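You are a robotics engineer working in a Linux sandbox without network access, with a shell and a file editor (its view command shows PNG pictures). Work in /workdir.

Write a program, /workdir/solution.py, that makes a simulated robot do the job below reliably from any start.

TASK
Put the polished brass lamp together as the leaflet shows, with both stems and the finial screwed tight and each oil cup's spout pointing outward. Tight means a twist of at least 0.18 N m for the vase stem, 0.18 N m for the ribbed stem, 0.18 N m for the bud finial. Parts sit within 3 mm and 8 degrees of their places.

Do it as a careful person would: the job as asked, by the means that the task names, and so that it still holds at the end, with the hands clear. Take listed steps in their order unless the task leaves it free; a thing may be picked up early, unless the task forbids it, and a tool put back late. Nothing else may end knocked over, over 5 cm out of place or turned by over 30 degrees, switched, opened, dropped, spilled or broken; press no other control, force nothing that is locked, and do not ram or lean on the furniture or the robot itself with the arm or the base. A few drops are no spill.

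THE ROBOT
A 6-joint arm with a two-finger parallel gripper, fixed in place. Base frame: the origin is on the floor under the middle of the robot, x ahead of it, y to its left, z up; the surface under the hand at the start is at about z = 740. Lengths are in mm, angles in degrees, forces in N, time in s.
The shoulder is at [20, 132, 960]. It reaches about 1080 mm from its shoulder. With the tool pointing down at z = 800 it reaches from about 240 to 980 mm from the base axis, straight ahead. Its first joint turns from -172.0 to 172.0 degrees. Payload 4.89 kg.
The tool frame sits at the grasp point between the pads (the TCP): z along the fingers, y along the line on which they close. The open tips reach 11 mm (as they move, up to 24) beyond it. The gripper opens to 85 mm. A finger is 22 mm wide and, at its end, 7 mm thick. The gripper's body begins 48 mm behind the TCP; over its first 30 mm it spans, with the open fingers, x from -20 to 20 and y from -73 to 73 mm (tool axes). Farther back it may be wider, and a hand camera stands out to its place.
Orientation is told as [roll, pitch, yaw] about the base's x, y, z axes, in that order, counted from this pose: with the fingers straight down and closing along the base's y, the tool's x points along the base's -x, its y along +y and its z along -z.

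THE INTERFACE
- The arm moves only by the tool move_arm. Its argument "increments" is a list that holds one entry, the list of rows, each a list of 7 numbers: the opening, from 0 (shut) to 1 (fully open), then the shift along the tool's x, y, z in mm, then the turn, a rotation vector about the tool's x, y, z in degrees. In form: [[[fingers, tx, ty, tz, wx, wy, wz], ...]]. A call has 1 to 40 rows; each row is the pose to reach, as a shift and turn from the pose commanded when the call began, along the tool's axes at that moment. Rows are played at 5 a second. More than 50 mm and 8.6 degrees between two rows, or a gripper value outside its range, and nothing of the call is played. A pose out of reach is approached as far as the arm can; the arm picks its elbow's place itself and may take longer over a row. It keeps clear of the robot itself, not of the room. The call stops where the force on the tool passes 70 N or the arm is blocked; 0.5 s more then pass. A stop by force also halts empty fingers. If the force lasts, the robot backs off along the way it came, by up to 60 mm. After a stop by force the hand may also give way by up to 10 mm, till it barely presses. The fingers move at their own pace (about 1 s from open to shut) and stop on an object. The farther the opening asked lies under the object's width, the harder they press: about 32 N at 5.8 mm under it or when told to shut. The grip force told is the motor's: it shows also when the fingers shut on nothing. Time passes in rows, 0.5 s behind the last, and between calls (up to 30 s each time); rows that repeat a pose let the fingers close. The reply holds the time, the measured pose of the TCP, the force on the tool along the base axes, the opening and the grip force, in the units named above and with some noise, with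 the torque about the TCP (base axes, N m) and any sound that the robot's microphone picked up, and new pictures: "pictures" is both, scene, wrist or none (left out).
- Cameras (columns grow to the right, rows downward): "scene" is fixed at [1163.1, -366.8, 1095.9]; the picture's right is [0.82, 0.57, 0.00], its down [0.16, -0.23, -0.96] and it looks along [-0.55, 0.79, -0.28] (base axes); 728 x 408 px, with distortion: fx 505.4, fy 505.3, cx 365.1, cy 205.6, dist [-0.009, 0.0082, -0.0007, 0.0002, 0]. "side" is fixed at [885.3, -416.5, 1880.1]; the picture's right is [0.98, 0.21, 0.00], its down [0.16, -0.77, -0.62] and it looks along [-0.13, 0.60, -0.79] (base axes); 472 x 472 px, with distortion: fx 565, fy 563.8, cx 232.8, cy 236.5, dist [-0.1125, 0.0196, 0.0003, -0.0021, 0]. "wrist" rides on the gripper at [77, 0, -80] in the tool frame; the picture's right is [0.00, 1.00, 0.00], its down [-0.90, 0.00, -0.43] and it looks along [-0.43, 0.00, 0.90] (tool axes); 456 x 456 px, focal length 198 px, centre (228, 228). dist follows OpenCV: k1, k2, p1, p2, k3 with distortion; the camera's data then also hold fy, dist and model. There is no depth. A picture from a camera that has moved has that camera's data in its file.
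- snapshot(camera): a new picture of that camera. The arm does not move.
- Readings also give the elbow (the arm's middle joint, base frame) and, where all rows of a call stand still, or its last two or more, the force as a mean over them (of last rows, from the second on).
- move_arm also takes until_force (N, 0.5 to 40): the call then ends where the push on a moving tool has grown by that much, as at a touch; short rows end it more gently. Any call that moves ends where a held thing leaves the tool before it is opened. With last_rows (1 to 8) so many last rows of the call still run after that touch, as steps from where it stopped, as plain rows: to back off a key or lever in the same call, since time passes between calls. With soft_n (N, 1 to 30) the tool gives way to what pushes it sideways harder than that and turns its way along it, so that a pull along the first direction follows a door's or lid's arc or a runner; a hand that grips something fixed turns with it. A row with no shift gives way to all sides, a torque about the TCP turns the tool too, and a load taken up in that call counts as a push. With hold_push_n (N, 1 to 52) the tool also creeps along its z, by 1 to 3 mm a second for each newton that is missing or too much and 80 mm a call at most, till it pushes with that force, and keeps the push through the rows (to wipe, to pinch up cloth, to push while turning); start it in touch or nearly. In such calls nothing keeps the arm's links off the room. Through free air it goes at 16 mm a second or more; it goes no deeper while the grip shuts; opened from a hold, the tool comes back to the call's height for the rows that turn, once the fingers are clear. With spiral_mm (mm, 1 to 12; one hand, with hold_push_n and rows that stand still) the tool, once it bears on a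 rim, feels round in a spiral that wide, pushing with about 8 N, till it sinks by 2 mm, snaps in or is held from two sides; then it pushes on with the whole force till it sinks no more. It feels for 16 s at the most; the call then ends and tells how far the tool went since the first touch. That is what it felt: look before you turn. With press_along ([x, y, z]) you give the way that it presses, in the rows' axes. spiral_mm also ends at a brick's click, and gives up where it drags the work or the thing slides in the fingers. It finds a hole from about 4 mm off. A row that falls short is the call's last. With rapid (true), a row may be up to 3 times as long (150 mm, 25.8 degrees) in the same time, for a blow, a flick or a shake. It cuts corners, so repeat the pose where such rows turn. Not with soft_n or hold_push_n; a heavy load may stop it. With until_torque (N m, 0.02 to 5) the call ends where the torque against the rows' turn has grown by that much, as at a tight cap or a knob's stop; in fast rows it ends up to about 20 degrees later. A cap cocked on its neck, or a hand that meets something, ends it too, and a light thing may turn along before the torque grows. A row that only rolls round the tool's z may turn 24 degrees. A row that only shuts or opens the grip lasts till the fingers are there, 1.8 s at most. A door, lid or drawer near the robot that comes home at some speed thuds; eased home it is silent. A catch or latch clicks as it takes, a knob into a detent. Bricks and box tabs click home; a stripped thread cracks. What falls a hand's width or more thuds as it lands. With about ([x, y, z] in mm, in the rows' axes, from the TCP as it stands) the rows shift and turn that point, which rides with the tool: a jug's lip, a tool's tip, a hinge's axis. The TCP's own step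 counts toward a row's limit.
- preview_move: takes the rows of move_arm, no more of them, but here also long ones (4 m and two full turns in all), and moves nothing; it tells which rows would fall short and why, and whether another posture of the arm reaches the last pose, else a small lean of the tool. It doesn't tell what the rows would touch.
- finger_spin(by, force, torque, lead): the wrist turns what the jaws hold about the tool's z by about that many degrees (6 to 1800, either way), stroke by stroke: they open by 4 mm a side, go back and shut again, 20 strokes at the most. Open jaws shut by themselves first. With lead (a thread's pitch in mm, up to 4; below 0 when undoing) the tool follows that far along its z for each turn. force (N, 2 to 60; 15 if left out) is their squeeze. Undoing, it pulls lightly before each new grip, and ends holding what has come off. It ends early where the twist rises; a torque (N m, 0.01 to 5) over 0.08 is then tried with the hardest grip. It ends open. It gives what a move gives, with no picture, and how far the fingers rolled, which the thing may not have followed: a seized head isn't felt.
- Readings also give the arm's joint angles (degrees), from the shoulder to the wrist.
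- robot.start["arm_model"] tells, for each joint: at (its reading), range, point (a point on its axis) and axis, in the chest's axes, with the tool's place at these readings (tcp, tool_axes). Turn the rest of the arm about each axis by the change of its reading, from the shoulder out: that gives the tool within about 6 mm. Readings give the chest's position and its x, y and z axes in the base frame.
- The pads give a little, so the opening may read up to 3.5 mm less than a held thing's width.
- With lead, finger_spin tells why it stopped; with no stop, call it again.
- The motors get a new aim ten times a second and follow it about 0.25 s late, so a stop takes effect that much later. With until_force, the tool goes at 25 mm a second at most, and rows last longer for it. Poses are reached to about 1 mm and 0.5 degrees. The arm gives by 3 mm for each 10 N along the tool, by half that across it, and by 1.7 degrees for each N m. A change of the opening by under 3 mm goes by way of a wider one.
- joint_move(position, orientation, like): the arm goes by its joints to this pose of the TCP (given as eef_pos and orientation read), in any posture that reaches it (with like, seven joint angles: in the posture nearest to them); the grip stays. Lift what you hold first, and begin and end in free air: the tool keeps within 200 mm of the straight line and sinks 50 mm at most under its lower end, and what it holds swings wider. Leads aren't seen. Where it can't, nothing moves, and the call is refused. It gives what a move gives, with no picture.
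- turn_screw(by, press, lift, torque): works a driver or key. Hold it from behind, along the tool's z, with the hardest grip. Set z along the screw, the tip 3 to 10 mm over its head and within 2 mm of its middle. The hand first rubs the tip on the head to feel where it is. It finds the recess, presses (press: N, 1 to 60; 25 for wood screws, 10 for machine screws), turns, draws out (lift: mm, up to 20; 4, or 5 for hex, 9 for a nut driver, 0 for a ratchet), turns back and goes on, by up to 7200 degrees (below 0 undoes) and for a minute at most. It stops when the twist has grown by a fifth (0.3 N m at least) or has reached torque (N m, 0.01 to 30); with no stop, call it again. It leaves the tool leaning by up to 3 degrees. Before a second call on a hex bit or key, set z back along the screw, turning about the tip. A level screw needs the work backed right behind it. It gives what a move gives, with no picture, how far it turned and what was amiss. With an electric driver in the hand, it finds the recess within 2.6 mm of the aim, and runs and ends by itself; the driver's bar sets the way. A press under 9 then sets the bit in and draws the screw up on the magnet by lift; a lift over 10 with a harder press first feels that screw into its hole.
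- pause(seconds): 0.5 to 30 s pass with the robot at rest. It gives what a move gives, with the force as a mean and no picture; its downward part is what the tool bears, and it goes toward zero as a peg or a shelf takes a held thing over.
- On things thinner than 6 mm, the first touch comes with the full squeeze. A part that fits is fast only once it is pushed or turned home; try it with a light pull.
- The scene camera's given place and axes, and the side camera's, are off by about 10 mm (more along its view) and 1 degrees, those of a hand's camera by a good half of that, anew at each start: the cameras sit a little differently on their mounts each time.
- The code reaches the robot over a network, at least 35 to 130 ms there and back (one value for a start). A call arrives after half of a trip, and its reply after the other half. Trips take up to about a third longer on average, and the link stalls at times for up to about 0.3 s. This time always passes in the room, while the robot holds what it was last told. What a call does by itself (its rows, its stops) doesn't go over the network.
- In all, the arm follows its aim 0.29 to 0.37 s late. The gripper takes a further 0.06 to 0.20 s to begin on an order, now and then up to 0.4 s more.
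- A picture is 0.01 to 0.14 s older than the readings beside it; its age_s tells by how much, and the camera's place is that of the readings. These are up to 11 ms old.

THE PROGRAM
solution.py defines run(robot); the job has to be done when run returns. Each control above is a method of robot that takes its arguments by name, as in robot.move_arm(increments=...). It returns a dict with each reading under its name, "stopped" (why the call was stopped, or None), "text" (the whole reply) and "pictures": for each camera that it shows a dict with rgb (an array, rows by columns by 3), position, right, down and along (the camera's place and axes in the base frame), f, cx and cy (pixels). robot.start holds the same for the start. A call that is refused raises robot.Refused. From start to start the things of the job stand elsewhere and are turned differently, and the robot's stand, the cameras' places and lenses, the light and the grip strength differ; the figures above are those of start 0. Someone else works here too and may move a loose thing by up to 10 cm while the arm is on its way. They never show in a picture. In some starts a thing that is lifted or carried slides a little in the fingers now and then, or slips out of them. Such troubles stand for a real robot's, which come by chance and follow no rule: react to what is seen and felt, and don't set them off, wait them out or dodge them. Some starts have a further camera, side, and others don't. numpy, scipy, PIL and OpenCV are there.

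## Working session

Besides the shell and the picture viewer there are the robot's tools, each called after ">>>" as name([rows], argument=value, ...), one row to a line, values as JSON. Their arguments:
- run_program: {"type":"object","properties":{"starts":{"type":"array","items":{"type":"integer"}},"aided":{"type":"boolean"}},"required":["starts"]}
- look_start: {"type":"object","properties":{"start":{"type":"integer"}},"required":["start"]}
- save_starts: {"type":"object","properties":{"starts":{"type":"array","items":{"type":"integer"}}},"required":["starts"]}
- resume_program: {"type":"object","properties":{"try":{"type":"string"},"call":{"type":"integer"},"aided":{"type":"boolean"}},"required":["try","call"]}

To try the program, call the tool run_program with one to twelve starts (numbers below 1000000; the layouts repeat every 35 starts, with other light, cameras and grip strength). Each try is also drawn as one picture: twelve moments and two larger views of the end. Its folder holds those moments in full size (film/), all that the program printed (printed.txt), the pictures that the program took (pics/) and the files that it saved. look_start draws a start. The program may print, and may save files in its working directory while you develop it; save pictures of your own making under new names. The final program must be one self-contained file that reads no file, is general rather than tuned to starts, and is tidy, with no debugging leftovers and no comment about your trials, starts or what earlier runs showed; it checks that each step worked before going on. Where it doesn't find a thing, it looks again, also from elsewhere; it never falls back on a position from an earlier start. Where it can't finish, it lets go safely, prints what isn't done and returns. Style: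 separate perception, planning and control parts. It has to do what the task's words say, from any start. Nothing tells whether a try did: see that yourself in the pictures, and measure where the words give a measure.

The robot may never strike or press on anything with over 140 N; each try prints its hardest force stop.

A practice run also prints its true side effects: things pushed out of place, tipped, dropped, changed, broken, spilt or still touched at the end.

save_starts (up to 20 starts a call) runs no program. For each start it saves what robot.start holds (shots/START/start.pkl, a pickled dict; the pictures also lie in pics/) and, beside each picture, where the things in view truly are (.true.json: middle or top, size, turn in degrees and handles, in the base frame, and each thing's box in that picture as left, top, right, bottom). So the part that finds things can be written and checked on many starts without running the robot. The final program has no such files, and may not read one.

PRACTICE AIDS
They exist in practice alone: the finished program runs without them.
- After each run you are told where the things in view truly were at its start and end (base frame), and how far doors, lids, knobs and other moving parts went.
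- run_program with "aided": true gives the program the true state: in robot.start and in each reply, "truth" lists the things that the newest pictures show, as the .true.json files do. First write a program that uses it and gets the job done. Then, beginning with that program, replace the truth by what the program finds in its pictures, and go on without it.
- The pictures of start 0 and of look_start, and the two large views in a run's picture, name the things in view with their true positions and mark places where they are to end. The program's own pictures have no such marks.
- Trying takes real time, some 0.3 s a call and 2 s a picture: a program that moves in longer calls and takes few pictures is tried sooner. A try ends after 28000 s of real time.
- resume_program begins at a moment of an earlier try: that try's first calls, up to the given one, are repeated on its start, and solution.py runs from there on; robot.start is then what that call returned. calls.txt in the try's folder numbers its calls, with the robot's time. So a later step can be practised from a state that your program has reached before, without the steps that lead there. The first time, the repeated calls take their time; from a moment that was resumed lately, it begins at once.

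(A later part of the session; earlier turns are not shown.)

```bash
cd /workdir && cat src/30_control.py src/40_job.py; ls dev runs tools; cat tools/mont.py
```

```text
# ======================================================================================
# Control
# ======================================================================================

FINGERS_DOWN = np.diag([-1.0, 1.0, -1.0])


class Arm:
    """The robot's controls, in poses of the base frame."""

    def __init__(self, robot):
        self.robot = robot
        self.reading = robot.start
        self.aperture = min(self.width, OPEN)

    @property
    def pose(self):
        turn = Rotation.from_euler("xyz", self.reading["orientation"], degrees=True).as_matrix()
        return Pose(np.array(self.reading["eef_pos"], float), turn @ FINGERS_DOWN)

    @property
    def width(self):
        return self.reading["width"]

    @property
    def stopped(self):
        return self.reading["stopped"] or ""

    def call(self, control, **arguments):
        try:
            self.reading = getattr(self.robot, control)(**arguments)
        except self.robot.Refused as refusal:
            raise Setback(f"the robot refused a call: {refusal}") from refusal

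    def play(self, rows, **options):
        rows = [[self.aperture / OPEN, *map(float, row)] for row in rows]
        self.call("move_arm", increments=[rows], **options)

    def follow(self, poses, **options):
        """Plays the poses, one to a row. Returns False if the robot stopped on the way."""
        for first in range(0, len(poses), 40):
            back = self.pose.inverse()
            steps = [back.then(pose) for pose in poses[first:first + 40]]
            self.play([np.r_[step.p, Rotation.from_matrix(step.R).as_rotvec(degrees=True)]
                       for step in steps], **options)
            if self.stopped:
                return False
        return True

    def move(self, *waypoints, step=40.0):
        """Goes through the waypoints, and halts at each so that no corner is cut."""
        poses, start = [], self.pose
        for goal in waypoints:
            leg = between(start, goal, step, 7.0)
            poses += [leg.at(k) for k in range(len(leg.p))] + [goal] * 2
            start = goal
        if not self.follow(poses):
            raise Setback(self.stopped)
        if np.linalg.norm(self.pose.p - start.p) > 8:
            raise Setback("the arm fell short of its aim")

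    def feel(self, goal, force, step):
        """Goes straight to goal. Returns True if it touched something first."""
        leg = between(self.pose, goal, step, 2.0)
        if self.follow([leg.at(k) for k in range(len(leg.p))], until_force=force):
            return False
        if "left the tool" in self.stopped:
            raise Setback(self.stopped)
        return True

    def trim(self, goal, tolerance, tries=6):
        """Repeats a small correction until the hand is close to goal."""
        for _ in range(tries):
            error = self.pose.p - goal.p
            if max(np.hypot(*error[:2]), abs(error[2])) < tolerance:
                return
            self.move(goal)

    def grip(self, aperture):
        """Sets the fingers; 0 squeezes."""
        self.aperture = aperture
        self.play(np.zeros((3, 6)))

    def press_down(self, force, spiral):
        """Creeps along the fingers until it bears with that force, feeling round for the hole."""
        self.play(np.zeros((20, 6)), hold_push_n=force, spiral_mm=spiral)
        if "left the tool" in self.stopped:
            raise Setback(self.stopped)

    def spin(self, angle, torque):
        """Turns what is between the fingers along its thread. Returns the angle rolled."""
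        self.call("finger_spin", by=angle, force=20, torque=torque, lead=PITCH * np.sign(angle))
        self.aperture = self.width
        return abs(self.reading.get("fingers rolled", 0.0))

    def twist(self, readings=6):
        """The mean torque with which the held thing resists a clockwise turn."""
        total = 0.0
        for _ in range(readings):
            self.play(np.zeros((1, 6)))
            total += self.reading["wrist_torque"][2]
        return total / readings

    def roll(self, angle):
        self.play([[0, 0, 0, 0, 0, angle * min(k, 3) / 3] for k in range(1, 5)])

    def picture(self):
        return self.robot.snapshot(camera="wrist")["pictures"]["wrist"]


# ======================================================================================
# The job
# ======================================================================================

TIGHT = 0.18
SPIN_TORQUE = 0.5   # read while the wrist turns; the twist that stays is about 0.6 of it


class Job:
    def __init__(self, robot):
        self.arm = Arm(robot)
        self.mount = np.zeros(6)
        self.lens = View(robot.start["pictures"]["wrist"], self.arm.pose, self.arm.width, self.mount)
        self.table = TableMap()
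        self.loose = []     # parts on the table
        self.lamp = []      # parts in their places, from the foot up
        self.load = None    # the part in the hand, with its pose in the tool frame

    # ---- moving and looking ----

    def others(self, part=None):
        return [other for other in self.loose + self.lamp if other is not part]

    def room(self, without=None):
        return Room(self.others(without), self.table.leaflet)

    def travel(self, goal):
        opening = max(self.arm.width, self.arm.aperture)
        way = plan_route(self.room(), self.arm.pose, goal, opening, self.load)
        self.arm.move(*way, step=30.0 if self.load else 45.0)

    def look(self):
        return View(self.arm.picture(), self.arm.pose, self.arm.width, self.mount)

    def look_at(self, target, radius, distance, **wishes):
        self.travel(plan_view(self.room(), self.arm.pose, self.lens, target, radius, distance, **wishes))
        if self.arm.aperture < OPEN:
            self.arm.grip(OPEN)
        return self.look()

    # ---- finding the parts ----

    def sweep(self, roll):
        """Pictures from high up, along the table as far as it goes."""
        views, first = [], bearing(self.arm.pose.p - SHOULDER)
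        for angles in (first + np.arange(0, 141, 20), first - np.arange(20, 141, 20)):
            for angle in angles[np.abs(angles) < 150]:
                ahead = self.table.cells[self.table.top()] - SHOULDER
                ahead = ahead[np.abs(wrap(bearing(ahead) - angle)) < 11]
                if views and np.sum(np.hypot(*ahead[:, :2].T) < 1100) < 200:
                    break
                place = SHOULDER + heading(angle) * 700 + UP * 150
                self.travel(tool_pose(place, -UP, np.array(roll)))
                views.append(self.look())
                self.table.add(views[-1])
        return views

    def calibrate(self, blobs):
        """Fits the hand camera's mount to pictures of one of the two large discs."""
        discs = [part for blob in blobs if blob.whole for part in [match_blob(FOOT, blob)]
                 if part is not None and agreement(part, [blob.view]) > 0.7]
        if not discs:
            raise Setback("neither the foot nor the drip plate was seen")
        place = min(discs, key=lambda part: abs(flat_distance(part.pose.p, SHOULDER) - 600)).pose.p
        outward = bearing(place - SHOULDER)
        views = [self.look_at(place, FOOT.radius, distance, slant=slant, roll=roll, side=outward + 180 - roll)
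                 for roll, distance, slant in ((120, 225, 20), (60, 320, 0), (0, 225, 20), (0, 215, 0),
                                               (-120, 225, 20))]
        fits = []
        for kind in (FOOT, PLATE):
            for view in views:
                view.set_mount(np.zeros(6))
            fits.append(fit_outline(Part(kind, Pose.upright(place)), views, mount=np.zeros(6),
                                    reaches=(24, 16, 10, 6, 3, 2, 2, 2)))
        return fits, views

    def survey(self):
        raise NotImplementedError
dev:
base.py
cal1.py
ex1.py
ex2.py
ex3.py
ex4.py
ex5.py
fit2.py
shapefit.py
t_kin.py
unw.py
vis.py

runs:
002_start1
004_start0
005_start0
006_start0
007_start0
008_start0

tools:
mont.py
import pickle,sys,numpy as np,cv2
def load(s): return pickle.load(open(f'/workdir/shots/{s}/start.pkl','rb'))
def mont(ims,cols,path,labels=None):
    h=max(i.shape[0] for i in ims);w=max(i.shape[1] for i in ims)
    rows=(len(ims)+cols-1)//cols
    M=np.zeros((rows*h,cols*w,3),np.uint8)
    for k,i in enumerate(ims):
        i=np.ascontiguousarray(i).copy()
        if i.ndim==2: i=np.dstack([i]*3)
        if labels: cv2.putText(i,str(labels[k]),(5,18),0,0.6,(255,0,255),2)
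        M[k//cols*h:k//cols*h+i.shape[0],k%cols*w:k%cols*w+i.shape[1]]=i
    cv2.imwrite(path,M[...,::-1])
```

View /workdir/start0/pics/000_scene.png

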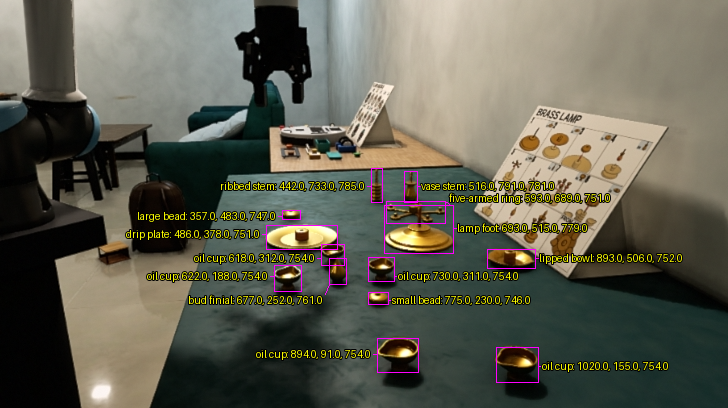

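View /workdir/start0/pics/000_wrist.png

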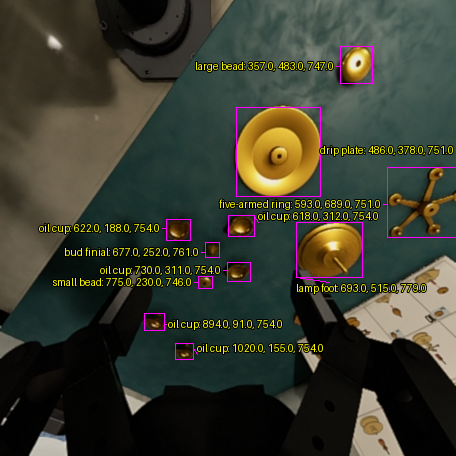

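```bash
cd /workdir && cat dev/base.py; cat dev/t_kin.py; cat dev/vis.py; cat shots/0/pics/*wrist*.true.json | head -80; ls shots/0 shots/0/pics; ls runs/008_start0 runs/008_start0/pics | head -40
```

```text
import numpy as np, pickle, time
from scipy.spatial.transform import Rotation as Rot, Slerp
np.set_printoptions(precision=2,suppress=True,linewidth=200)
DOWN=np.diag([-1.,1.,-1.])
def pose_of(r):
    return np.array(r['eef_pos'],float), Rot.from_euler('xyz',r['orientation'],degrees=True).as_matrix()@DOWN
def Rz(a): return Rot.from_euler('z',a,degrees=True).as_matrix()
def Ry(a): return Rot.from_euler('y',a,degrees=True).as_matrix()
def ori(yaw,tilt=0,az=0):
    return Rz(az)@Ry(-tilt)@Rz(-az)@Rz(yaw)@DOWN
LOG=[]
def dump(name='log.pkl'):
    pickle.dump(LOG,open(name,'wb'))
class Arm:
    def __init__(s,robot):
        s.robot=robot; s.r=robot.start; s.p,s.R=pose_of(s.r); s.g=min(1.,s.r['width']/85)
    def note(s,r,tag=''):
        s.r=r
        if r.get('pictures'): LOG.append((tag,r))
        return r
    def sync(s): s.p,s.R=pose_of(s.r)
    def go(s,p,R=None,g=None,step=40,rstep=8,hold=0,tag='',**kw):
        R=s.R if R is None else R; g=s.g if g is None else g; p=np.array(p,float)
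        rv=Rot.from_matrix(s.R.T@R).as_rotvec(degrees=True)
        n=int(max(1,np.ceil(np.linalg.norm(p-s.p)/step),np.ceil(np.linalg.norm(rv)/rstep)))
        W=[(s.p+(p-s.p)*k/n, s.R@Rot.from_rotvec(rv*k/n,degrees=True).as_matrix()) for k in range(1,n+1)]
        W+=[W[-1]]*hold
        while W:
            w,W=W[:40],W[40:]
            rows=[[g,*(s.R.T@(a-s.p)),*Rot.from_matrix(s.R.T@b).as_rotvec(degrees=True)] for a,b in w]
            k=dict(kw)
            if W: k.pop('pictures',None)
            r=s.note(s.robot.move_arm(increments=[[[float(x) for x in q] for q in rows]],**k),tag)
            s.g=g
            if r['stopped']:
                s.sync(); break
            s.p,s.R=w[-1]
            if np.linalg.norm(pose_of(r)[0]-s.p)>8:
                print('SHORT',r['text']); s.sync(); break
        return r
    def show(s,tag=''):
        p,R=pose_of(s.r); r=s.r
        print(tag,'t',r['t'],'p',p,'err',p-s.p,Rot.from_matrix(R@s.R.T).as_rotvec(degrees=True),'F',r['contact_force'],'T',r['wrist_torque'],'w',r['width'],r['gripper_force'],'q',r['joint angles'],r['stopped'])
import sys,pickle,glob
exec(''.join(open(f).read() for f in sorted(glob.glob('src/*.py'))))
sys.path.insert(0,'tools'); from mont import *
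np.set_printoptions(precision=1,suppress=True,linewidth=200)
L=pickle.load(open('runs/005_start0/log.pkl','rb'))
def pose(r): return Pose(np.array(r['eef_pos']),Rotation.from_euler('xyz',r['orientation'],degrees=True).as_matrix()@FINGERS_DOWN)
for t,r in L[::5]:
    p=pose(r); b,bend=arm_links(p); print(round(bend,1),r['joint angles'][3],round(roll_of(p),1),r['joint angles'][6],b[11]-r['elbow'])
ims=[]
L7=[(t,r) for t,r in pickle.load(open('runs/006_start0/log.pkl','rb')) if 'wrist' in r['pictures']]
for t,r in [L[4],L[26],L7[1],L7[5]]:
    v=View(r['pictures']['wrist'],pose(r),r['width'],np.array([4.77,-2.79,-4.76,-0.05,-0.15,0.6]))
    im=(255*(v.image/255)**.6).astype(np.uint8); im[v.blind&~ndimage.binary_erosion(v.blind)]=(255,0,255); ims.append(im)
for s in (5,10,17,22,26,29,31,33):
    r=load(s); v=View(r['pictures']['wrist'],pose(r),r['width'],np.zeros(6))
    im=v.image.astype(np.uint8); im[v.cloth]=im[v.cloth]//2+np.array([0,0,110],np.uint8); im[v.brass>.5]=(255,0,0); im[v.blind&~ndimage.binary_erosion(v.blind)]=(255,0,255); ims.append(im)
mont(ims,4,'tmp/a.png')
import numpy as np, cv2
from scipy.spatial.transform import Rotation as Rot
TABLE=740.
class View:
    def __init__(s,pic):
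        s.rgb=pic['rgb']; s.p0=np.array(pic['position'],float)
        R=np.array([pic['right'],pic['down'],pic['along']],float).T
        U,_,V=np.linalg.svd(R); s.R0=U@V
        s.f=pic['f']; s.c=np.array([pic['cx']-.5,pic['cy']-.5]); s.mount(np.zeros(6))
        s.img=s.rgb.astype(np.float32)
        f=cv2.GaussianBlur(s.img,(0,0),0.6); y=.5*(f[...,0]+f[...,1])
        ch=(y-f[...,2])/(y+f[...,2]+8)
        s.brass=np.maximum(np.clip((ch-.12)/.3,0,1),np.clip((f[...,0]-190)/40,0,1))
    def mount(s,m):
        s.p=s.p0+s.R0@m[:3]; s.R=s.R0@Rot.from_rotvec(m[3:6],degrees=True).as_matrix()
        s.k=m[6:] if len(m)>6 else (0,0)
    def project(s,X):
        q=(X-s.p)@s.R; x=q[...,:2]/np.maximum(q[...,2:],1.)
        return x*s.f*(1+s.k[0]*.01+s.k[1]*.01*(x**2).sum(-1,keepdims=True))+s.c
    def sample(s,img,uv):
        uv=uv.astype(np.float32); return cv2.remap(img,uv[...,0],uv[...,1],cv2.INTER_LINEAR,borderMode=cv2.BORDER_REPLICATE)
def circle(r,z,x=0,y=0,n=72):
    a=np.arange(n)*2*np.pi/n; return np.c_[x+r*np.cos(a),y+r*np.sin(a),np.full(n,float(z))]
def lathe(prof,x=0,y=0,n=72):
    return [np.r_[circle(*a,x,y,n),circle(*b,x,y,n)] for a,b in zip(prof,prof[1:]) if a[1]!=b[1]]
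def outline(v,pieces,step=1.5):
    S=3; H,W=v.rgb.shape[:2]; mask=np.zeros((H*S,W*S),np.uint8); out=[]
    for k,X in enumerate(pieces):
        uv=v.project(X); i=cv2.convexHull(uv.astype(np.float32),returnPoints=False)[:,0]
        cv2.fillConvexPoly(mask,np.round(np.clip(uv[i],-3000,3000)*S*16).astype(np.int32),1,shift=4)
        j=np.roll(i,-1); e=uv[j]-uv[i]; L=np.hypot(*e.T)+1e-9; cum=np.r_[0,np.cumsum(L)]
        t=np.arange(step/2,min(cum[-1],3000),step); m=np.searchsorted(cum,t)-1; w=((t-cum[m])/L[m])[:,None]
        out.append((np.full(len(m),k),i[m],j[m],w,X[i[m]]*(1-w)+X[j[m]]*w,np.c_[e[m,1],-e[m,0]]/L[m,None]))
    K,I,J,Wt,P,N=[np.concatenate(a) for a in zip(*out)]
    uv=v.project(P); q=np.round((uv+N*.55)*S).astype(int)
    ok=(uv>4).all(1)&(uv<[W-5,H-5]).all(1)
    ok[ok]=mask[q[ok,1],q[ok,0]]==0
    return K[ok],I[ok],J[ok],Wt[ok],P[ok],N[ok],uv[ok]
def edges(v,uv,N,reach):
    s=np.arange(-reach-3,reach+3.01,.25); G=uv[:,None]+N[:,None]*s[None,:,None]
    b=v.sample(v.brass,G); cs=np.cumsum(b,1)
    k=np.arange(12,len(s)-12); sc=((cs[:,k]-cs[:,k-12])-(cs[:,k+12]-cs[:,k]))/12
    best=k[np.argmax(sc-.1*np.abs(s[k])/reach,1)]; rows=np.arange(len(uv))
    q=sc[rows,best-12]
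    C=v.sample(v.img,G); g=np.zeros(b.shape); g[:,2:-2]=np.linalg.norm(C[:,4:]-C[:,:-4],axis=2)
    off=np.arange(-7,6); idx=best[:,None]+off
    pk=idx[rows,np.argmax(g[rows[:,None],idx]*np.exp(-(off*.25+.25)**2/(2*1.2**2)),1)]
    idx=np.clip(pk[:,None]+np.arange(-4,5),0,len(s)-1); w=g[rows[:,None],idx]; w=np.maximum(w-.5*w.max(1,keepdims=True),0)+1e-9
    return (w*s[idx]).sum(1)/w.sum(1), q>.5
{"time_s": 0.0, "things": [{"name": "lamp foot", "centre": [693.0, 515.0, 779.0], "size": [144.0, 144.0, 79.0], "yaw": -37.0, "tilt": 0, "foot_top_z": [740.0, 819.0], "box": [296, 222, 362, 277]}, {"name": "drip plate", "centre": [486.0, 378.0, 751.0], "size": [152.0, 152.0, 22.0], "yaw": -39.0, "tilt": 0, "foot_top_z": [740.0, 762.0], "box": [236, 107, 320, 196]}, {"name": "large bead", "centre": [357.0, 483.0, 747.0], "size": [44.0, 42.0, 15.0], "yaw": 135.0, "tilt": 0, "foot_top_z": [740.0, 755.0], "box": [340, 46, 372, 83]}, {"name": "five-armed ring", "centre": [593.0, 689.0, 751.0], "size": [150.0, 143.0, 22.0], "yaw": 130.0, "tilt": 0, "foot_top_z": [740.0, 762.0], "box": [387, 167, 456, 237]}, {"name": "oil cup", "centre": [730.0, 311.0, 754.0], "size": [44.0, 53.0, 28.0], "yaw": -155.0, "tilt": 0, "foot_top_z": [740.0, 768.0], "box": [227, 262, 250, 281]}, {"name": "oil cup", "centre": [1020.0, 155.0, 754.0], "size": [44.0, 53.0, 28.0], "yaw": -33.0, "tilt": 0, "foot_top_z": [740.0, 768.0], "box": [175, 343, 193, 359]}, {"name": "oil cup", "centre": [894.0, 91.0, 754.0], "size": [44.0, 53.0, 28.0], "yaw": -30.0, "tilt": 0, "foot_top_z": [740.0, 768.0], "box": [144, 313, 164, 330]}, {"name": "oil cup", "centre": [622.0, 188.0, 754.0], "size": [44.0, 53.0, 28.0], "yaw": -152.0, "tilt": 0, "foot_top_z": [740.0, 768.0], "box": [166, 219, 190, 240]}, {"name": "oil cup", "centre":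 [618.0, 312.0, 754.0], "size": [44.0, 53.0, 28.0], "yaw": 20.0, "tilt": 0, "foot_top_z": [740.0, 768.0], "box": [228, 215, 254, 236]}, {"name": "lipped bowl", "centre": [893.0, 506.0, 752.0], "size": [82.0, 82.0, 24.0], "yaw": -49.0, "tilt": 0, "foot_top_z": [740.0, 764.0]}, {"name": "small bead", "centre": [775.0, 230.0, 746.0], "size": [32.0, 30.0, 12.0], "yaw": 118.0, "tilt": 0, "foot_top_z": [740.0, 752.0], "box": [198, 276, 212, 288]}, {"name": "vase stem", "centre": [516.0, 791.0, 781.0], "size": [36.0, 36.0, 82.0], "yaw": 56.0, "tilt": 0, "foot_top_z": [740.0, 822.0]}, {"name": "ribbed stem", "centre": [442.0, 733.0, 785.0], "size": [28.0, 28.0, 90.0], "yaw": 121.0, "tilt": 0, "foot_top_z": [740.0, 830.0]}, {"name": "bud finial", "centre": [677.0, 252.0, 761.0], "size": [29.0, 29.0, 43.0], "yaw": -149.0, "tilt": 0, "foot_top_z": [740.0, 783.0], "box": [205, 242, 219, 257]}]}shots/0:
pics
start.pkl

shots/0/pics:
000_scene.json
000_scene.png
000_scene.true.json
000_side.json
000_side.png
000_side.true.json
000_wrist.json
000_wrist.png
000_wrist.true.json
runs/008_start0:
calls.txt
film
film.png
pics
printed.txt
solution.py

runs/008_start0/pics:
130_side.json
130_side.png
133_side.json
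133_side.png
152_side.json
152_side.png
159_side.json
159_side.png
167_side.json
167_side.png
174_side.json
174_side.png
181_side.json
181_side.png
189_side.json
189_side.png
196_side.json
196_side.png
203_side.json
203_side.png
211_side.json
211_side.png
218_side.json
218_side.png
225_side.json
225_side.png
233_side.json
233_side.png
240_side.json
240_side.png
247_side.json
```

```bash
cd /workdir && cat dev/ex4.py; echo ------; cat dev/ex5.py; echo -----; head -c 9000 runs/008_start0/printed.txt
```

```text
def ext(w): return 10.6+np.sqrt(57.15**2-(w/2-4.93)**2)-43.05
SKIP=('t:','eef','orient','contact','wrist_t','width','gripper_f','joint','elbow','chest')
def extra(r): return ' | '.join(l for l in r['text'].split('\n') if not l.startswith(SKIP))
def brief(a,tag):
    r=a.r; print(tag,r['t'],r['eef_pos'],r['orientation'],'w',r['width'],'T',r['wrist_torque'],extra(r))
def truth(a,*names):
    r=a.robot.snapshot(camera='side')
    print('    ',[(t['name'],t['centre'],t['yaw'],t['tilt'],t['foot_top_z'][0]) for t in r['truth'] if t['name'] in names and t['centre'][0]<810 and t['centre'][1]>400])
def go(a,*k,**kw):
    a.sync(); return a.go(*k,**kw)
def settle(a,p,R,n=6,tol=.4):
    for k in range(n):
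        pm,Rm=pose_of(a.r); e=np.array(p)-pm
        if np.hypot(*e[:2])<tol and abs(e[2])<1: break
        go(a,p,hold=1)
def pick(a,xy,w,tip,R):
    go(a,[*a.p[:2],max(a.p[2],860)]); go(a,[*xy,860],R,g=(w+12)/85)
    z=740+tip+ext(w)
    go(a,[*xy,z],R,hold=1,step=10); settle(a,[*xy,z],R)
    go(a,pose_of(a.r)[0],g=0,hold=2); brief(a,'grip')
    pm,Rm=pose_of(a.r)
    go(a,[*xy,860],hold=4,step=15,pictures='wrist',tag='lift'); brief(a,'lift')
    return Rm.T@(np.array([*xy,740])-pm)
def insert(a,off,xy,top,R,dx=0,push=6,via=None):
    p=np.array([*xy,740+top+3])-R@off+[dx,0,0]
    go(a,[*a.p[:2],p[2]+(via or 20)]); go(a,p+[0,0,via or 20],R); go(a,p,R,step=10,hold=1); settle(a,p,R)
    print('over',(pose_of(a.r)[0]+R@off)-[*xy,740],a.r['t'])
    go(a,pose_of(a.r)[0],hold=14,hold_push_n=push,spiral_mm=4,pictures='wrist',tag='in'); brief(a,'ins')
    print('bottom at',(pose_of(a.r)[0]+R@off)-[*xy,740])
def release(a,w,up=50):
    go(a,pose_of(a.r)[0],g=(w+10)/85,hold=1); go(a,a.p+[0,0,up],step=15,hold=1,pictures='wrist',tag='rel')
def spin(a,n=3):
    for k in range(n):
        r=a.note(a.robot.finger_spin(by=1800,force=20,torque=.25,lead=1.25)); brief(a,'spin'); a.sync()
        if 'twist' in r['text']: break
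    a.g=r['width']/85
def run(robot):
    a=Arm(robot)
    R=ori(40)
    go(a,[500,500,900],R,hold=2)
    for s in (.02,.1,.3,1,5,20):
        E=[]
        for k in range(6):
            a.sync(); p=a.p+[0,0,s*(-1)**k]; a.go(p,hold=1); E.append(pose_of(a.r)[0]-p)
        print('step',s,np.sqrt(np.mean(np.square(E),0)))
    go(a,[441.9,733.5,880],ori(55),g=.6); go(a,[441.9,733.5,790],hold=1); go(a,a.p-[0,0,25],step=.5,until_force=3); brief(a,'palm'); go(a,a.p+[0,0,90])
    F=(693.42,515.48)
    off=pick(a,(485.14,378.54),30,7,R)
    insert(a,off,F,79,R,2.5); truth(a,'drip plate','lamp foot'); release(a,30)
    off=pick(a,(357.36,484.29),43,2,R)
    insert(a,off,F,79,R,0); truth(a,'large bead','lamp foot'); release(a,44)
    off=pick(a,(516.09,791.7),36,11,R)
    insert(a,off,F,79,R,2); truth(a,'vase stem','lamp foot')
    spin(a); truth(a,'vase stem','lamp foot')
    go(a,a.p,g=0,hold=2)
    for k in range(8):
        a.go(a.p,Rz(-1.5)@a.R,hold=3); print(a.r['orientation'][2],a.r['wrist_torque'][2],extra(a.r)[:80])
    truth(a,'vase stem','lamp foot')
    release(a,36,70)
    R=ori(40)
    off=pick(a,(588.08,685.59),27,8,R)
    insert(a,off,F,151,R,-2); truth(a,'five-armed ring','lamp foot'); release(a,27)
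    off=pick(a,(441.9,733.5),30,22,R)
    insert(a,off,F,151,R,0); truth(a,'ribbed stem','five-armed ring')
    spin(a); truth(a,'ribbed stem','five-armed ring','lamp foot','vase stem')
    release(a,30,80)
    for dx in (77,):
        go(a,[F[0]+dx*.77,F[1]+dx*.64,1000],ori(40),g=1,hold=2,pictures='wrist',tag='ring')
    go(a,[F[0]-80,F[1]-60,1000],ori(40),g=1,hold=2,pictures='both',tag='ring')
    dump()
------
def ext(w): return 10.6+np.sqrt(57.15**2-(w/2-4.93)**2)-43.05
SKIP=('t:','eef','orient','contact','wrist_t','width','gripper_f','joint','elbow','chest')
def extra(r): return ' | '.join(l for l in r['text'].split('\n') if not l.startswith(SKIP))
def brief(a,tag):
    r=a.r; print(tag,r['t'],r['eef_pos'],r['orientation'],'w',r['width'],'T',r['wrist_torque'],extra(r))
def truth(a,*names):
    r=a.robot.snapshot(camera='side')
    print('    ',[(t['name'],t['centre'],t['yaw'],t['tilt'],t['foot_top_z'][0]) for t in r['truth'] if t['name'] in names and t['centre'][0]<810 and t['centre'][1]>400])
def go(a,*k,**kw):
    a.sync(); return a.go(*k,**kw)
def settle(a,p,R,n=6,tol=.4):
    for k in range(n):
        pm,Rm=pose_of(a.r); e=np.array(p)-pm
        if np.hypot(*e[:2])<tol and abs(e[2])<1: break
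        go(a,p,hold=1)
def pick(a,xy,w,tip,R):
    go(a,[*a.p[:2],max(a.p[2],860)]); go(a,[*xy,860],R,g=(w+12)/85)
    z=740+tip+ext(w)
    go(a,[*xy,z],R,hold=1,step=10); settle(a,[*xy,z],R)
    go(a,pose_of(a.r)[0],g=0,hold=2); brief(a,'grip')
    pm,Rm=pose_of(a.r)
    go(a,[*xy,860],hold=4,step=15,pictures='wrist',tag='lift'); brief(a,'lift')
    return Rm.T@(np.array([*xy,740])-pm)
def insert(a,off,xy,top,R,dx=0,push=6,via=None):
    p=np.array([*xy,740+top+3])-R@off+[dx,0,0]
    go(a,[*a.p[:2],p[2]+(via or 20)]); go(a,p+[0,0,via or 20],R); go(a,p,R,step=10,hold=1); settle(a,p,R)
    print('over',(pose_of(a.r)[0]+R@off)-[*xy,740],a.r['t'])
    go(a,pose_of(a.r)[0],hold=14,hold_push_n=push,spiral_mm=4,pictures='wrist',tag='in'); brief(a,'ins')
    print('bottom at',(pose_of(a.r)[0]+R@off)-[*xy,740])
def release(a,w,up=50):
    go(a,pose_of(a.r)[0],g=(w+10)/85,hold=1); go(a,a.p+[0,0,up],step=15,hold=1,pictures='wrist',tag='rel')
def spin(a,n=3):
    for k in range(n):
        r=a.note(a.robot.finger_spin(by=1800,force=20,torque=.25,lead=1.25)); brief(a,'spin'); a.sync()
        if 'twist' in r['text']: break
    a.g=r['width']/85

def yaws(a):
    r=a.robot.snapshot(camera='side'); return [t['yaw'] for t in r['truth'] if t['name'] in ('lamp foot','vase stem')]
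def tq(a,n=8):
    return round(float(np.mean([a.robot.move_arm(increments=[[[a.g,0,0,0,0,0,0]]])['wrist_torque'][2] for k in range(n)])),3)
def run(robot):
    a=Arm(robot); print(yaws(a),a.r['joint angles'])
    r=a.note(robot.finger_spin(by=350,force=20,lead=1.25)); brief(a,'spin'); a.sync(); a.g=r['width']/85; print(yaws(a))
    go(a,a.p,ori(60),hold=1); go(a,[693.3,514.5,843.8],ori(60),hold=1)
    go(a,pose_of(a.r)[0],g=0,hold=2); print('zero',tq(a),a.r['gripper_force'])
    for k in range(18):
        a.go(a.p,Rz(-3)@a.R,hold=1); print(a.r['orientation'][2],tq(a,5),yaws(a))
    for k in range(8):
        a.go(a.p,Rz(3)@a.R,hold=1); print('back',a.r['orientation'][2],tq(a,5),yaws(a))
    for T in (.2,.25,.3,.3,.4,.6,1.,2.):
        r=a.note(robot.finger_spin(by=200,force=20,lead=1.25,torque=T)); brief(a,'spin %s'%T); print(yaws(a))
-----
[-37.0, 79.0] [29.4, 52.0, 0.0, 58.2, 110.4, 89.2, 149.7]
spin 245.6 [692.9, 513.8, 843.9] [0.2, 1.2, -110.6] w 54.7 T [0.0, 0.0, 0.03] mean force: [-0.07, 0.04, 0.01] | fingers rolled: 350.0 | strokes: 3
[-37.0, 88.0]
zero 0.006 31.2
57.1 0.014 [-37.0, 86.0]
54.3 0.0 [-37.0, 83.0]
51.1 -0.004 [-37.0, 80.0]
48.2 -0.014 [-37.0, 77.0]
44.9 0.012 [-37.0, 74.0]
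42.1 -0.024 [-37.0, 71.0]
38.9 0.02 [-37.0, 68.0]
36.3 -0.012 [-37.0, 66.0]
33.0 -0.006 [-37.0, 63.0]
30.2 0.01 [-37.0, 60.0]
27.2 0.028 [-37.0, 57.0]
24.2 0.012 [-37.0, 54.0]
21.3 0.048 [-37.0, 51.0]
18.3 0.118 [-37.0, 49.0]
15.7 0.142 [-37.0, 47.0]
12.6 0.152 [-38.0, 45.0]
9.6 0.18 [-38.0, 42.0]
6.8 0.224 [-38.0, 40.0]
back 8.5 -0.168 [-38.0, 42.0]
back 11.6 -0.132 [-38.0, 45.0]
back 14.8 -0.09 [-37.0, 48.0]
back 18.0 -0.018 [-37.0, 51.0]
back 20.7 -0.08 [-37.0, 54.0]
back 24.0 0.03 [-37.0, 57.0]
back 27.1 0.01 [-37.0, 60.0]
back 29.9 0.016 [-37.0, 63.0]
spin 0.2 415.2 [693.2, 514.4, 843.3] [-0.2, -0.1, 14.6] w 53.8 T [0.01, -0.01, 0.04] mean force: [-0.15, -0.02, 0.17] | fingers rolled: 9.0 | strokes: 2 | stopped: the twist at the wrist rose to the torque asked for
[-37.0, 47.0]
spin 0.25 428.3 [693.2, 514.4, 843.4] [-0.2, -0.1, 9.0] w 53.8 T [0.0, 0.01, 0.02] mean force: [-0.11, -0.04, 0.08] | fingers rolled: 0.0 | strokes: 2 | stopped: the twist at the wrist rose to the torque asked for
[-37.0, 44.0]
spin 0.3 441.2 [693.2, 514.4, 843.5] [-0.2, -0.1, 6.7] w 53.8 T [0.01, 0.01, 0.0] mean force: [0.07, 0.11, 0.07] | fingers rolled: 0.0 | strokes: 2 | stopped: the twist at the wrist rose to the torque asked for
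[-37.0, 45.0]
spin 0.3 454.4 [693.2, 514.4, 843.7] [-0.2, -0.1, 5.3] w 53.8 T [-0.01, 0.04, -0.01] mean force: [-0.14, 0.17, -0.05] | fingers rolled: 0.0 | strokes: 2 | stopped: the twist at the wrist rose to the torque asked for
[-37.0, 43.0]
spin 0.4 467.1 [693.0, 514.5, 844.0] [-0.2, -0.1, 1.2] w 52.4 T [-0.02, 0.0, 0.01] mean force: [-0.07, 0.06, -0.12] | fingers rolled: 0.0 | strokes: 2 | stopped: the twist at the wrist rose to the torque asked for
[-37.0, 39.0]
spin 0.6 480.4 [693.2, 514.5, 844.1] [-0.1, -0.1, -9.3] w 52.6 T [0.01, 0.0, 0.0] mean force: [0.32, 0.17, -0.09] | fingers rolled: 0.0 | strokes: 2 | stopped: the twist at the wrist rose to the torque asked for
[-37.0, 33.0]
spin 1.0 500.7 [693.8, 512.6, 844.8] [-0.2, -0.3, -27.8] w 53.5 T [0.01, 0.03, -0.01] mean force: [-0.06, -0.12, -0.24] | fingers rolled: 200.0 | strokes: 3
[-43.0, 23.0]
spin 2.0 529.3 [690.9, 511.7, 844.4] [-0.2, -0.6, -32.3] w 54.1 T [0.01, -0.05, 0.01] mean force: [0.09, -0.02, 0.07] | fingers rolled: 160.0 | strokes: 4 | stopped: it turns too hard, or the strokes slip, at about 0.69 N m
[-54.0, 11.0]
```

```bash
cd /workdir && head -c 7000 runs/007_start0/printed.txt; echo; head -60 runs/007_start0/calls.txt | cut -c1-220
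```

```text
step 0.02 [0.04 0.04 0.05]
step 0.1 [0.6  0.53 0.36]
step 0.3 [0.21 0.48 0.41]
step 1 [0.26 0.32 0.64]
step 5 [0.24 0.66 0.48]
step 20 [0.73 1.1  0.57]
palm 49.0 [440.8, 733.8, 781.7] [0.0, -0.2, 54.9] w 51.3 T [-0.04, -0.02, -0.01] stopped in row 23: the force on the tool changed by as much as was asked; the commanded pose now lies on the row's line, as far along as the tool got
grip 59.3 [485.4, 378.5, 771.1] [-0.2, -0.1, 40.2] w 29.2 T [-0.02, -0.08, -0.07] mean force: [0.23, -0.22, 0.34]
lift 62.0 [486.6, 379.6, 859.9] [-0.1, -0.1, 40.2] w 29.2 T [-0.01, 0.03, 0.03] mean force: [-0.24, -0.19, -4.25]
over [ 2.91 -0.39 82.8 ] 72.7
ins 81.1 [694.1, 514.8, 803.4] [-0.2, 0.7, 40.0] w 29.2 T [0.05, -0.05, 0.04] mean force: [-0.55, -0.29, -1.54] | the tool went since the first touch: [-2.8, -0.4, -47.0] | stopped in row 15: it sank and bears again, or is held from two sides; the commanded pose is now the measured one
bottom at [ 0.31 -0.59 32.3 ]
     [('lamp foot', [693.0, 515.0, 779.0], -37.0, 0, 740.0), ('drip plate', [693.0, 514.0, 783.0], -38.0, 0, 772.0)]
grip 98.3 [357.7, 483.9, 763.8] [-0.3, 0.1, 40.0] w 43.9 T [0.0, 0.02, -0.02] mean force: [0.09, -0.16, -0.08]
lift 101.4 [357.6, 485.2, 860.1] [-0.3, 0.1, 40.0] w 43.9 T [0.01, 0.02, 0.02] mean force: [-0.26, -0.11, -1.35]
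over [ 0.19 -0.87 81.9 ] 112.5
ins 119.9 [693.4, 514.1, 817.9] [-0.1, -0.3, 40.0] w 43.9 T [-0.03, -0.01, 0.0] mean force: [-0.43, 0.61, 2.22] | the tool went since the first touch: [-0.8, -0.3, 0.0] | stopped in row 15: it sank and bears again, or is held from two sides; the commanded pose is now the measured one
bottom at [-0.41 -0.87 54.1 ]
     [('lamp foot', [693.0, 514.0, 779.0], -37.0, 0, 740.0), ('large bead', [693.0, 514.0, 802.0], 135.0, 0, 794.0)]
grip 133.7 [516.1, 791.3, 773.9] [-0.1, 0.2, 40.0] w 36.1 T [-0.01, -0.01, 0.04] mean force: [0.01, -0.11, 0.21]
lift 136.3 [515.8, 791.0, 859.9] [0.1, 0.4, 40.0] w 36.1 T [0.01, 0.0, 0.0] mean force: [0.11, -0.14, -2.66]
SHORT t: 137.2
eef_pos: [515.6, 790.9, 867.8]
orientation: [0.2, 0.1, 40.0]
contact_force: [-0.7, -0.1, -3.1]
wrist_torque: [0.0, 0.0, 0.02]
width: 36.1
gripper_force: 31.2
joint angles: [51.6, 78.9, 0.0, 1.2, 80.0, 89.8, 11.5]
elbow: [313.8, 330.5, 1039.6]
out of reach, approached as far as the arm can: row 1 (row 1: joint 3 at its end (1 is at the shoulder); short by 9.0 mm and 0.0 degrees)
joints allow a turn about the tool's z of: [160.0, -180.0]
chest position: [-0.2, 0.2, 959.8]
chest axes: [[1.0, 0.0, 0.0], [0.0, 1.0, -0.0001], [0.0, 0.0001, 1.0]]
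over [ 1.62 -0.76 81.8 ] 149.1
ins 153.4 [693.5, 514.5, 848.0] [0.0, -0.4, 40.1] w 36.1 T [-0.02, -0.04, 0.04] mean force: [-0.79, 0.8, 1.95] | the tool went since the first touch: [-1.6, 0.2, -5.0] | stopped in row 15: it sank and bears again, or is held from two sides; the commanded pose is now the measured one
bottom at [ 0.12 -0.46 74.1 ]
     [('lamp foot', [693.0, 514.0, 779.0], -37.0, 0, 740.0), ('vase stem', [693.0, 514.0, 855.0], 55.0, 0, 814.0)]
spin 221.0 [694.1, 515.2, 844.8] [0.1, 0.1, -120.5] w 54.4 T [0.03, 0.02, 0.01] mean force: [-0.67, -0.5, 0.01] | fingers rolled: 1060.0 | strokes: 7
spin 267.2 [693.1, 514.4, 843.4] [0.0, -0.8, 28.8] w 54.4 T [-0.03, -0.02, 0.01] mean force: [-0.18, 0.02, 0.02] | fingers rolled: 384.0 | strokes: 5 | stopped: the twist at the wrist rose to the torque asked for
     [('lamp foot', [693.0, 514.0, 779.0], -37.0, 0, 740.0), ('vase stem', [693.0, 514.0, 850.0], 50.0, 0, 809.0)]
27.5 0.16 mean force: [-0.07, -0.02, 0.25]
26.2 0.25 mean force: [-0.15, -0.15, 0.22]
24.6 0.23 mean force: [0.2, -0.21, 0.3]
23.1 0.27 mean force: [0.17, -0.05, 0.28]
22.0 0.21 mean force: [-0.02, -0.09, 0.01]
20.2 0.27 mean force: [1.44, -2.03, 0.1]
18.5 0.25 mean force: [0.03, -0.41, 0.17]
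17.4 0.25 mean force: [0.02, 0.06, -0.03]
     [('lamp foot', [693.0, 514.0, 779.0], -38.0, 0, 740.0), ('vase stem', [693.0, 514.0, 850.0], 46.0, 0, 809.0)]
grip 297.3 [595.3, 694.0, 821.9] [-24.6, -8.8, 42.6] w 0.0 T [0.1, -0.02, 0.01] mean force: [-1.78, 1.57, 10.11] | stops so far: 7, the hardest at 102 N | stopped in row 1: the held thing left the tool; the commanded pose is now the measured one
lift 299.4 [587.7, 685.3, 861.6] [-24.8, -8.7, 42.6] w 0.0 T [0.04, -0.03, 0.0] mean force: [-0.18, -0.16, 0.04] | stops so far: 7, the hardest at 102 N
over [ -2.4    0.04 154.4 ] 307.3
SHORT t: 319.9
eef_pos: [729.6, 505.9, 886.5]
orientation: [-0.2, -0.3, 40.0]
contact_force: [0.9, 0.0, -0.2]
mean force: [0.06, 0.05, 0.0]
wrist_torque: [-0.01, -0.01, -0.01]
width: 0.0
gripper_force: 23.9
joint angles: [27.9, 54.0, 0.0, 48.0, 102.3, 90.1, -12.1]
elbow: [360.1, 167.5, 1211.0]
joints allow a turn about the tool's z of: [180.0, -160.0]
chest position: [-0.2, 0.1, 959.8]
chest axes: [[1.0, 0.0, 0.0], [0.0, 1.0, 0.0], [0.0, 0.0, 1.0]]
stops so far: 7, the hardest at 102 N
ins 319.9 [729.6, 505.9, 886.5] [-0.2, -0.3, 40.0] w 0.0 T [-0.01, -0.01, -0.01] mean force: [0.06, 0.05, 0.0] | stops so far: 7, the hardest at 102 N
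bottom at [-2.2  -0.26 73.9 ]
     [('lamp foot', [619.0, 629.0, 807.0], 81.0, 113, 710.0), ('five-armed ring', [593.0, 688.0, 751.0], 130.0, 0, 740.0)]
SHORT t: 330.8
eef_pos: [437.2, 737.4, 803.7]
orientation: [2.0, -0.5, 40.0]
contact_force: [-12.3, 4.2, 35.5]
wrist_torque: [0.44, 0.61, -0.07]
width: 51.9
gripper_force: 13.4
joint angles: [53.1, 56.1, 0.0, 57.1, 114.0, 88.2, 13.1]
elbow: [265.4, 287.0, 1197.8]
joints allow a turn about the tool's z of: [160.0, -180.0]
chest position: [-0.6, -0.7, 960.1]
chest axes: [[1.0, 0.0, 0.0008], [0.0, 1.0, 0.0008], [-0.0008, -0.0008, 1.0]]
stops so far: 7, the hardest at 102 N
grip 339.3 [442.5, 733.9, 787.1] [2.7, -1.3, 39.9] w 47.8 T [0.07, 0.03, 0.0] mean force: [-1.48, 2.83, 20.5] | stops so far: 8, the hardest at 102 N
lift 340.8 [440.1, 731.8, 825.3] [2.7, -1.0, 39.9] w 7.1 T [0.15, 0.07, -0.03] stops so far: 8, the hardest at 102 N | stopped in row 5: the held thing left the tool; the commanded pose is now the measured one
SHORT t: 343.1
eef_pos: [439.1, 730.0, 953.2]
orientation: [2.4, -0.8, 39.9]
contact_force: [-0.2, -0.4, -1.5]
wrist_torque: [0.0, -0.04, 0.04]
width: 7.1
gripper_force: 32.3
joint angles: [52.5, 48.0, 0.0, 49.5, 98.8, 87.8, 12.7]
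elbow: [248.2, 257.0, 1246.0]
joints allow a turn about the tool's z of: [160.0, -180.0]
chest position: [0.0, 0.1, 959.7]
chest axes: [[1.0, 0.0, 0.0], [0.0, 1.0, -0.0001], [0.0, 0.0001, 1.0]]
stops so far: 8, the hardest at 102 N
over [ -0.21   0.13 153.78] 351.4
SHORT t: 364.1
eef_pos: [693.2, 518.0, 860.4]
orientation: [0.0, -0.1, 40.0]
contact_force: [-0.4, 0.5, -2.5]
mean force: [0.12, -0.04, -2.47]
wrist_torque: [0.0, 0.0, 0.02]
width: 7.1
gripper_force: 32.0
joint angles: [29.9, 51.7, 0.0, 56.2, 108.1, 90.0, -10.1]
elbow: [346.4, 170.6, 1222.9]
joints allow a turn about the tool's z of: [180.0, -160.0]
chest position: [0.0, 0.0, 959.7]
chest axes: [[1.0, 0.0, -0.0001], [0.0, 1.0, 0.0], [0.0001, 0.0, 1.0]]
stops so far: 8, the hardest at 102 N
ins 364.1 [
1 2.5 s move_arm
2 3.5 s move_arm
3 4.6 s move_arm
4 5.6 s move_arm
5 6.7 s move_arm
6 7.7 s move_arm
7 8.8 s move_arm
8 9.9 s move_arm
9 10.9 s move_arm
10 12.0 s move_arm
11 13.0 s move_arm
12 14.1 s move_arm
13 15.1 s move_arm
14 16.2 s move_arm
15 17.2 s move_arm
16 18.3 s move_arm
17 19.3 s move_arm
18 20.4 s move_arm
19 21.4 s move_arm
20 22.5 s move_arm
21 23.5 s move_arm
22 24.6 s move_arm
23 25.6 s move_arm
24 26.7 s move_arm
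25 27.7 s move_arm
26 28.8 s move_arm
27 29.8 s move_arm
28 30.9 s move_arm
29 31.9 s move_arm
30 33.0 s move_arm
31 34.0 s move_arm
32 35.1 s move_arm
33 36.1 s move_arm
34 37.2 s move_arm
35 38.2 s move_arm
36 39.3 s move_arm
37 40.3 s move_arm
38 42.4 s move_arm
39 43.8 s move_arm
40 49.0 s move_arm
41 50.2 s move_arm
42 51.1 s move_arm
43 53.5 s move_arm
44 56.4 s move_arm
45 57.5 s move_arm
46 59.3 s move_arm
47 62.0 s move_arm
48 62.8 s move_arm
49 65.0 s move_arm
50 66.4 s move_arm
51 67.5 s move_arm
52 68.5 s move_arm
53 69.6 s move_arm
54 70.6 s move_arm
55 71.7 s move_arm
56 72.7 s move_arm
57 81.1 s move_arm
58 81.2 s snapshot
59 82.4 s move_arm
60 84.1 s move_arm
```

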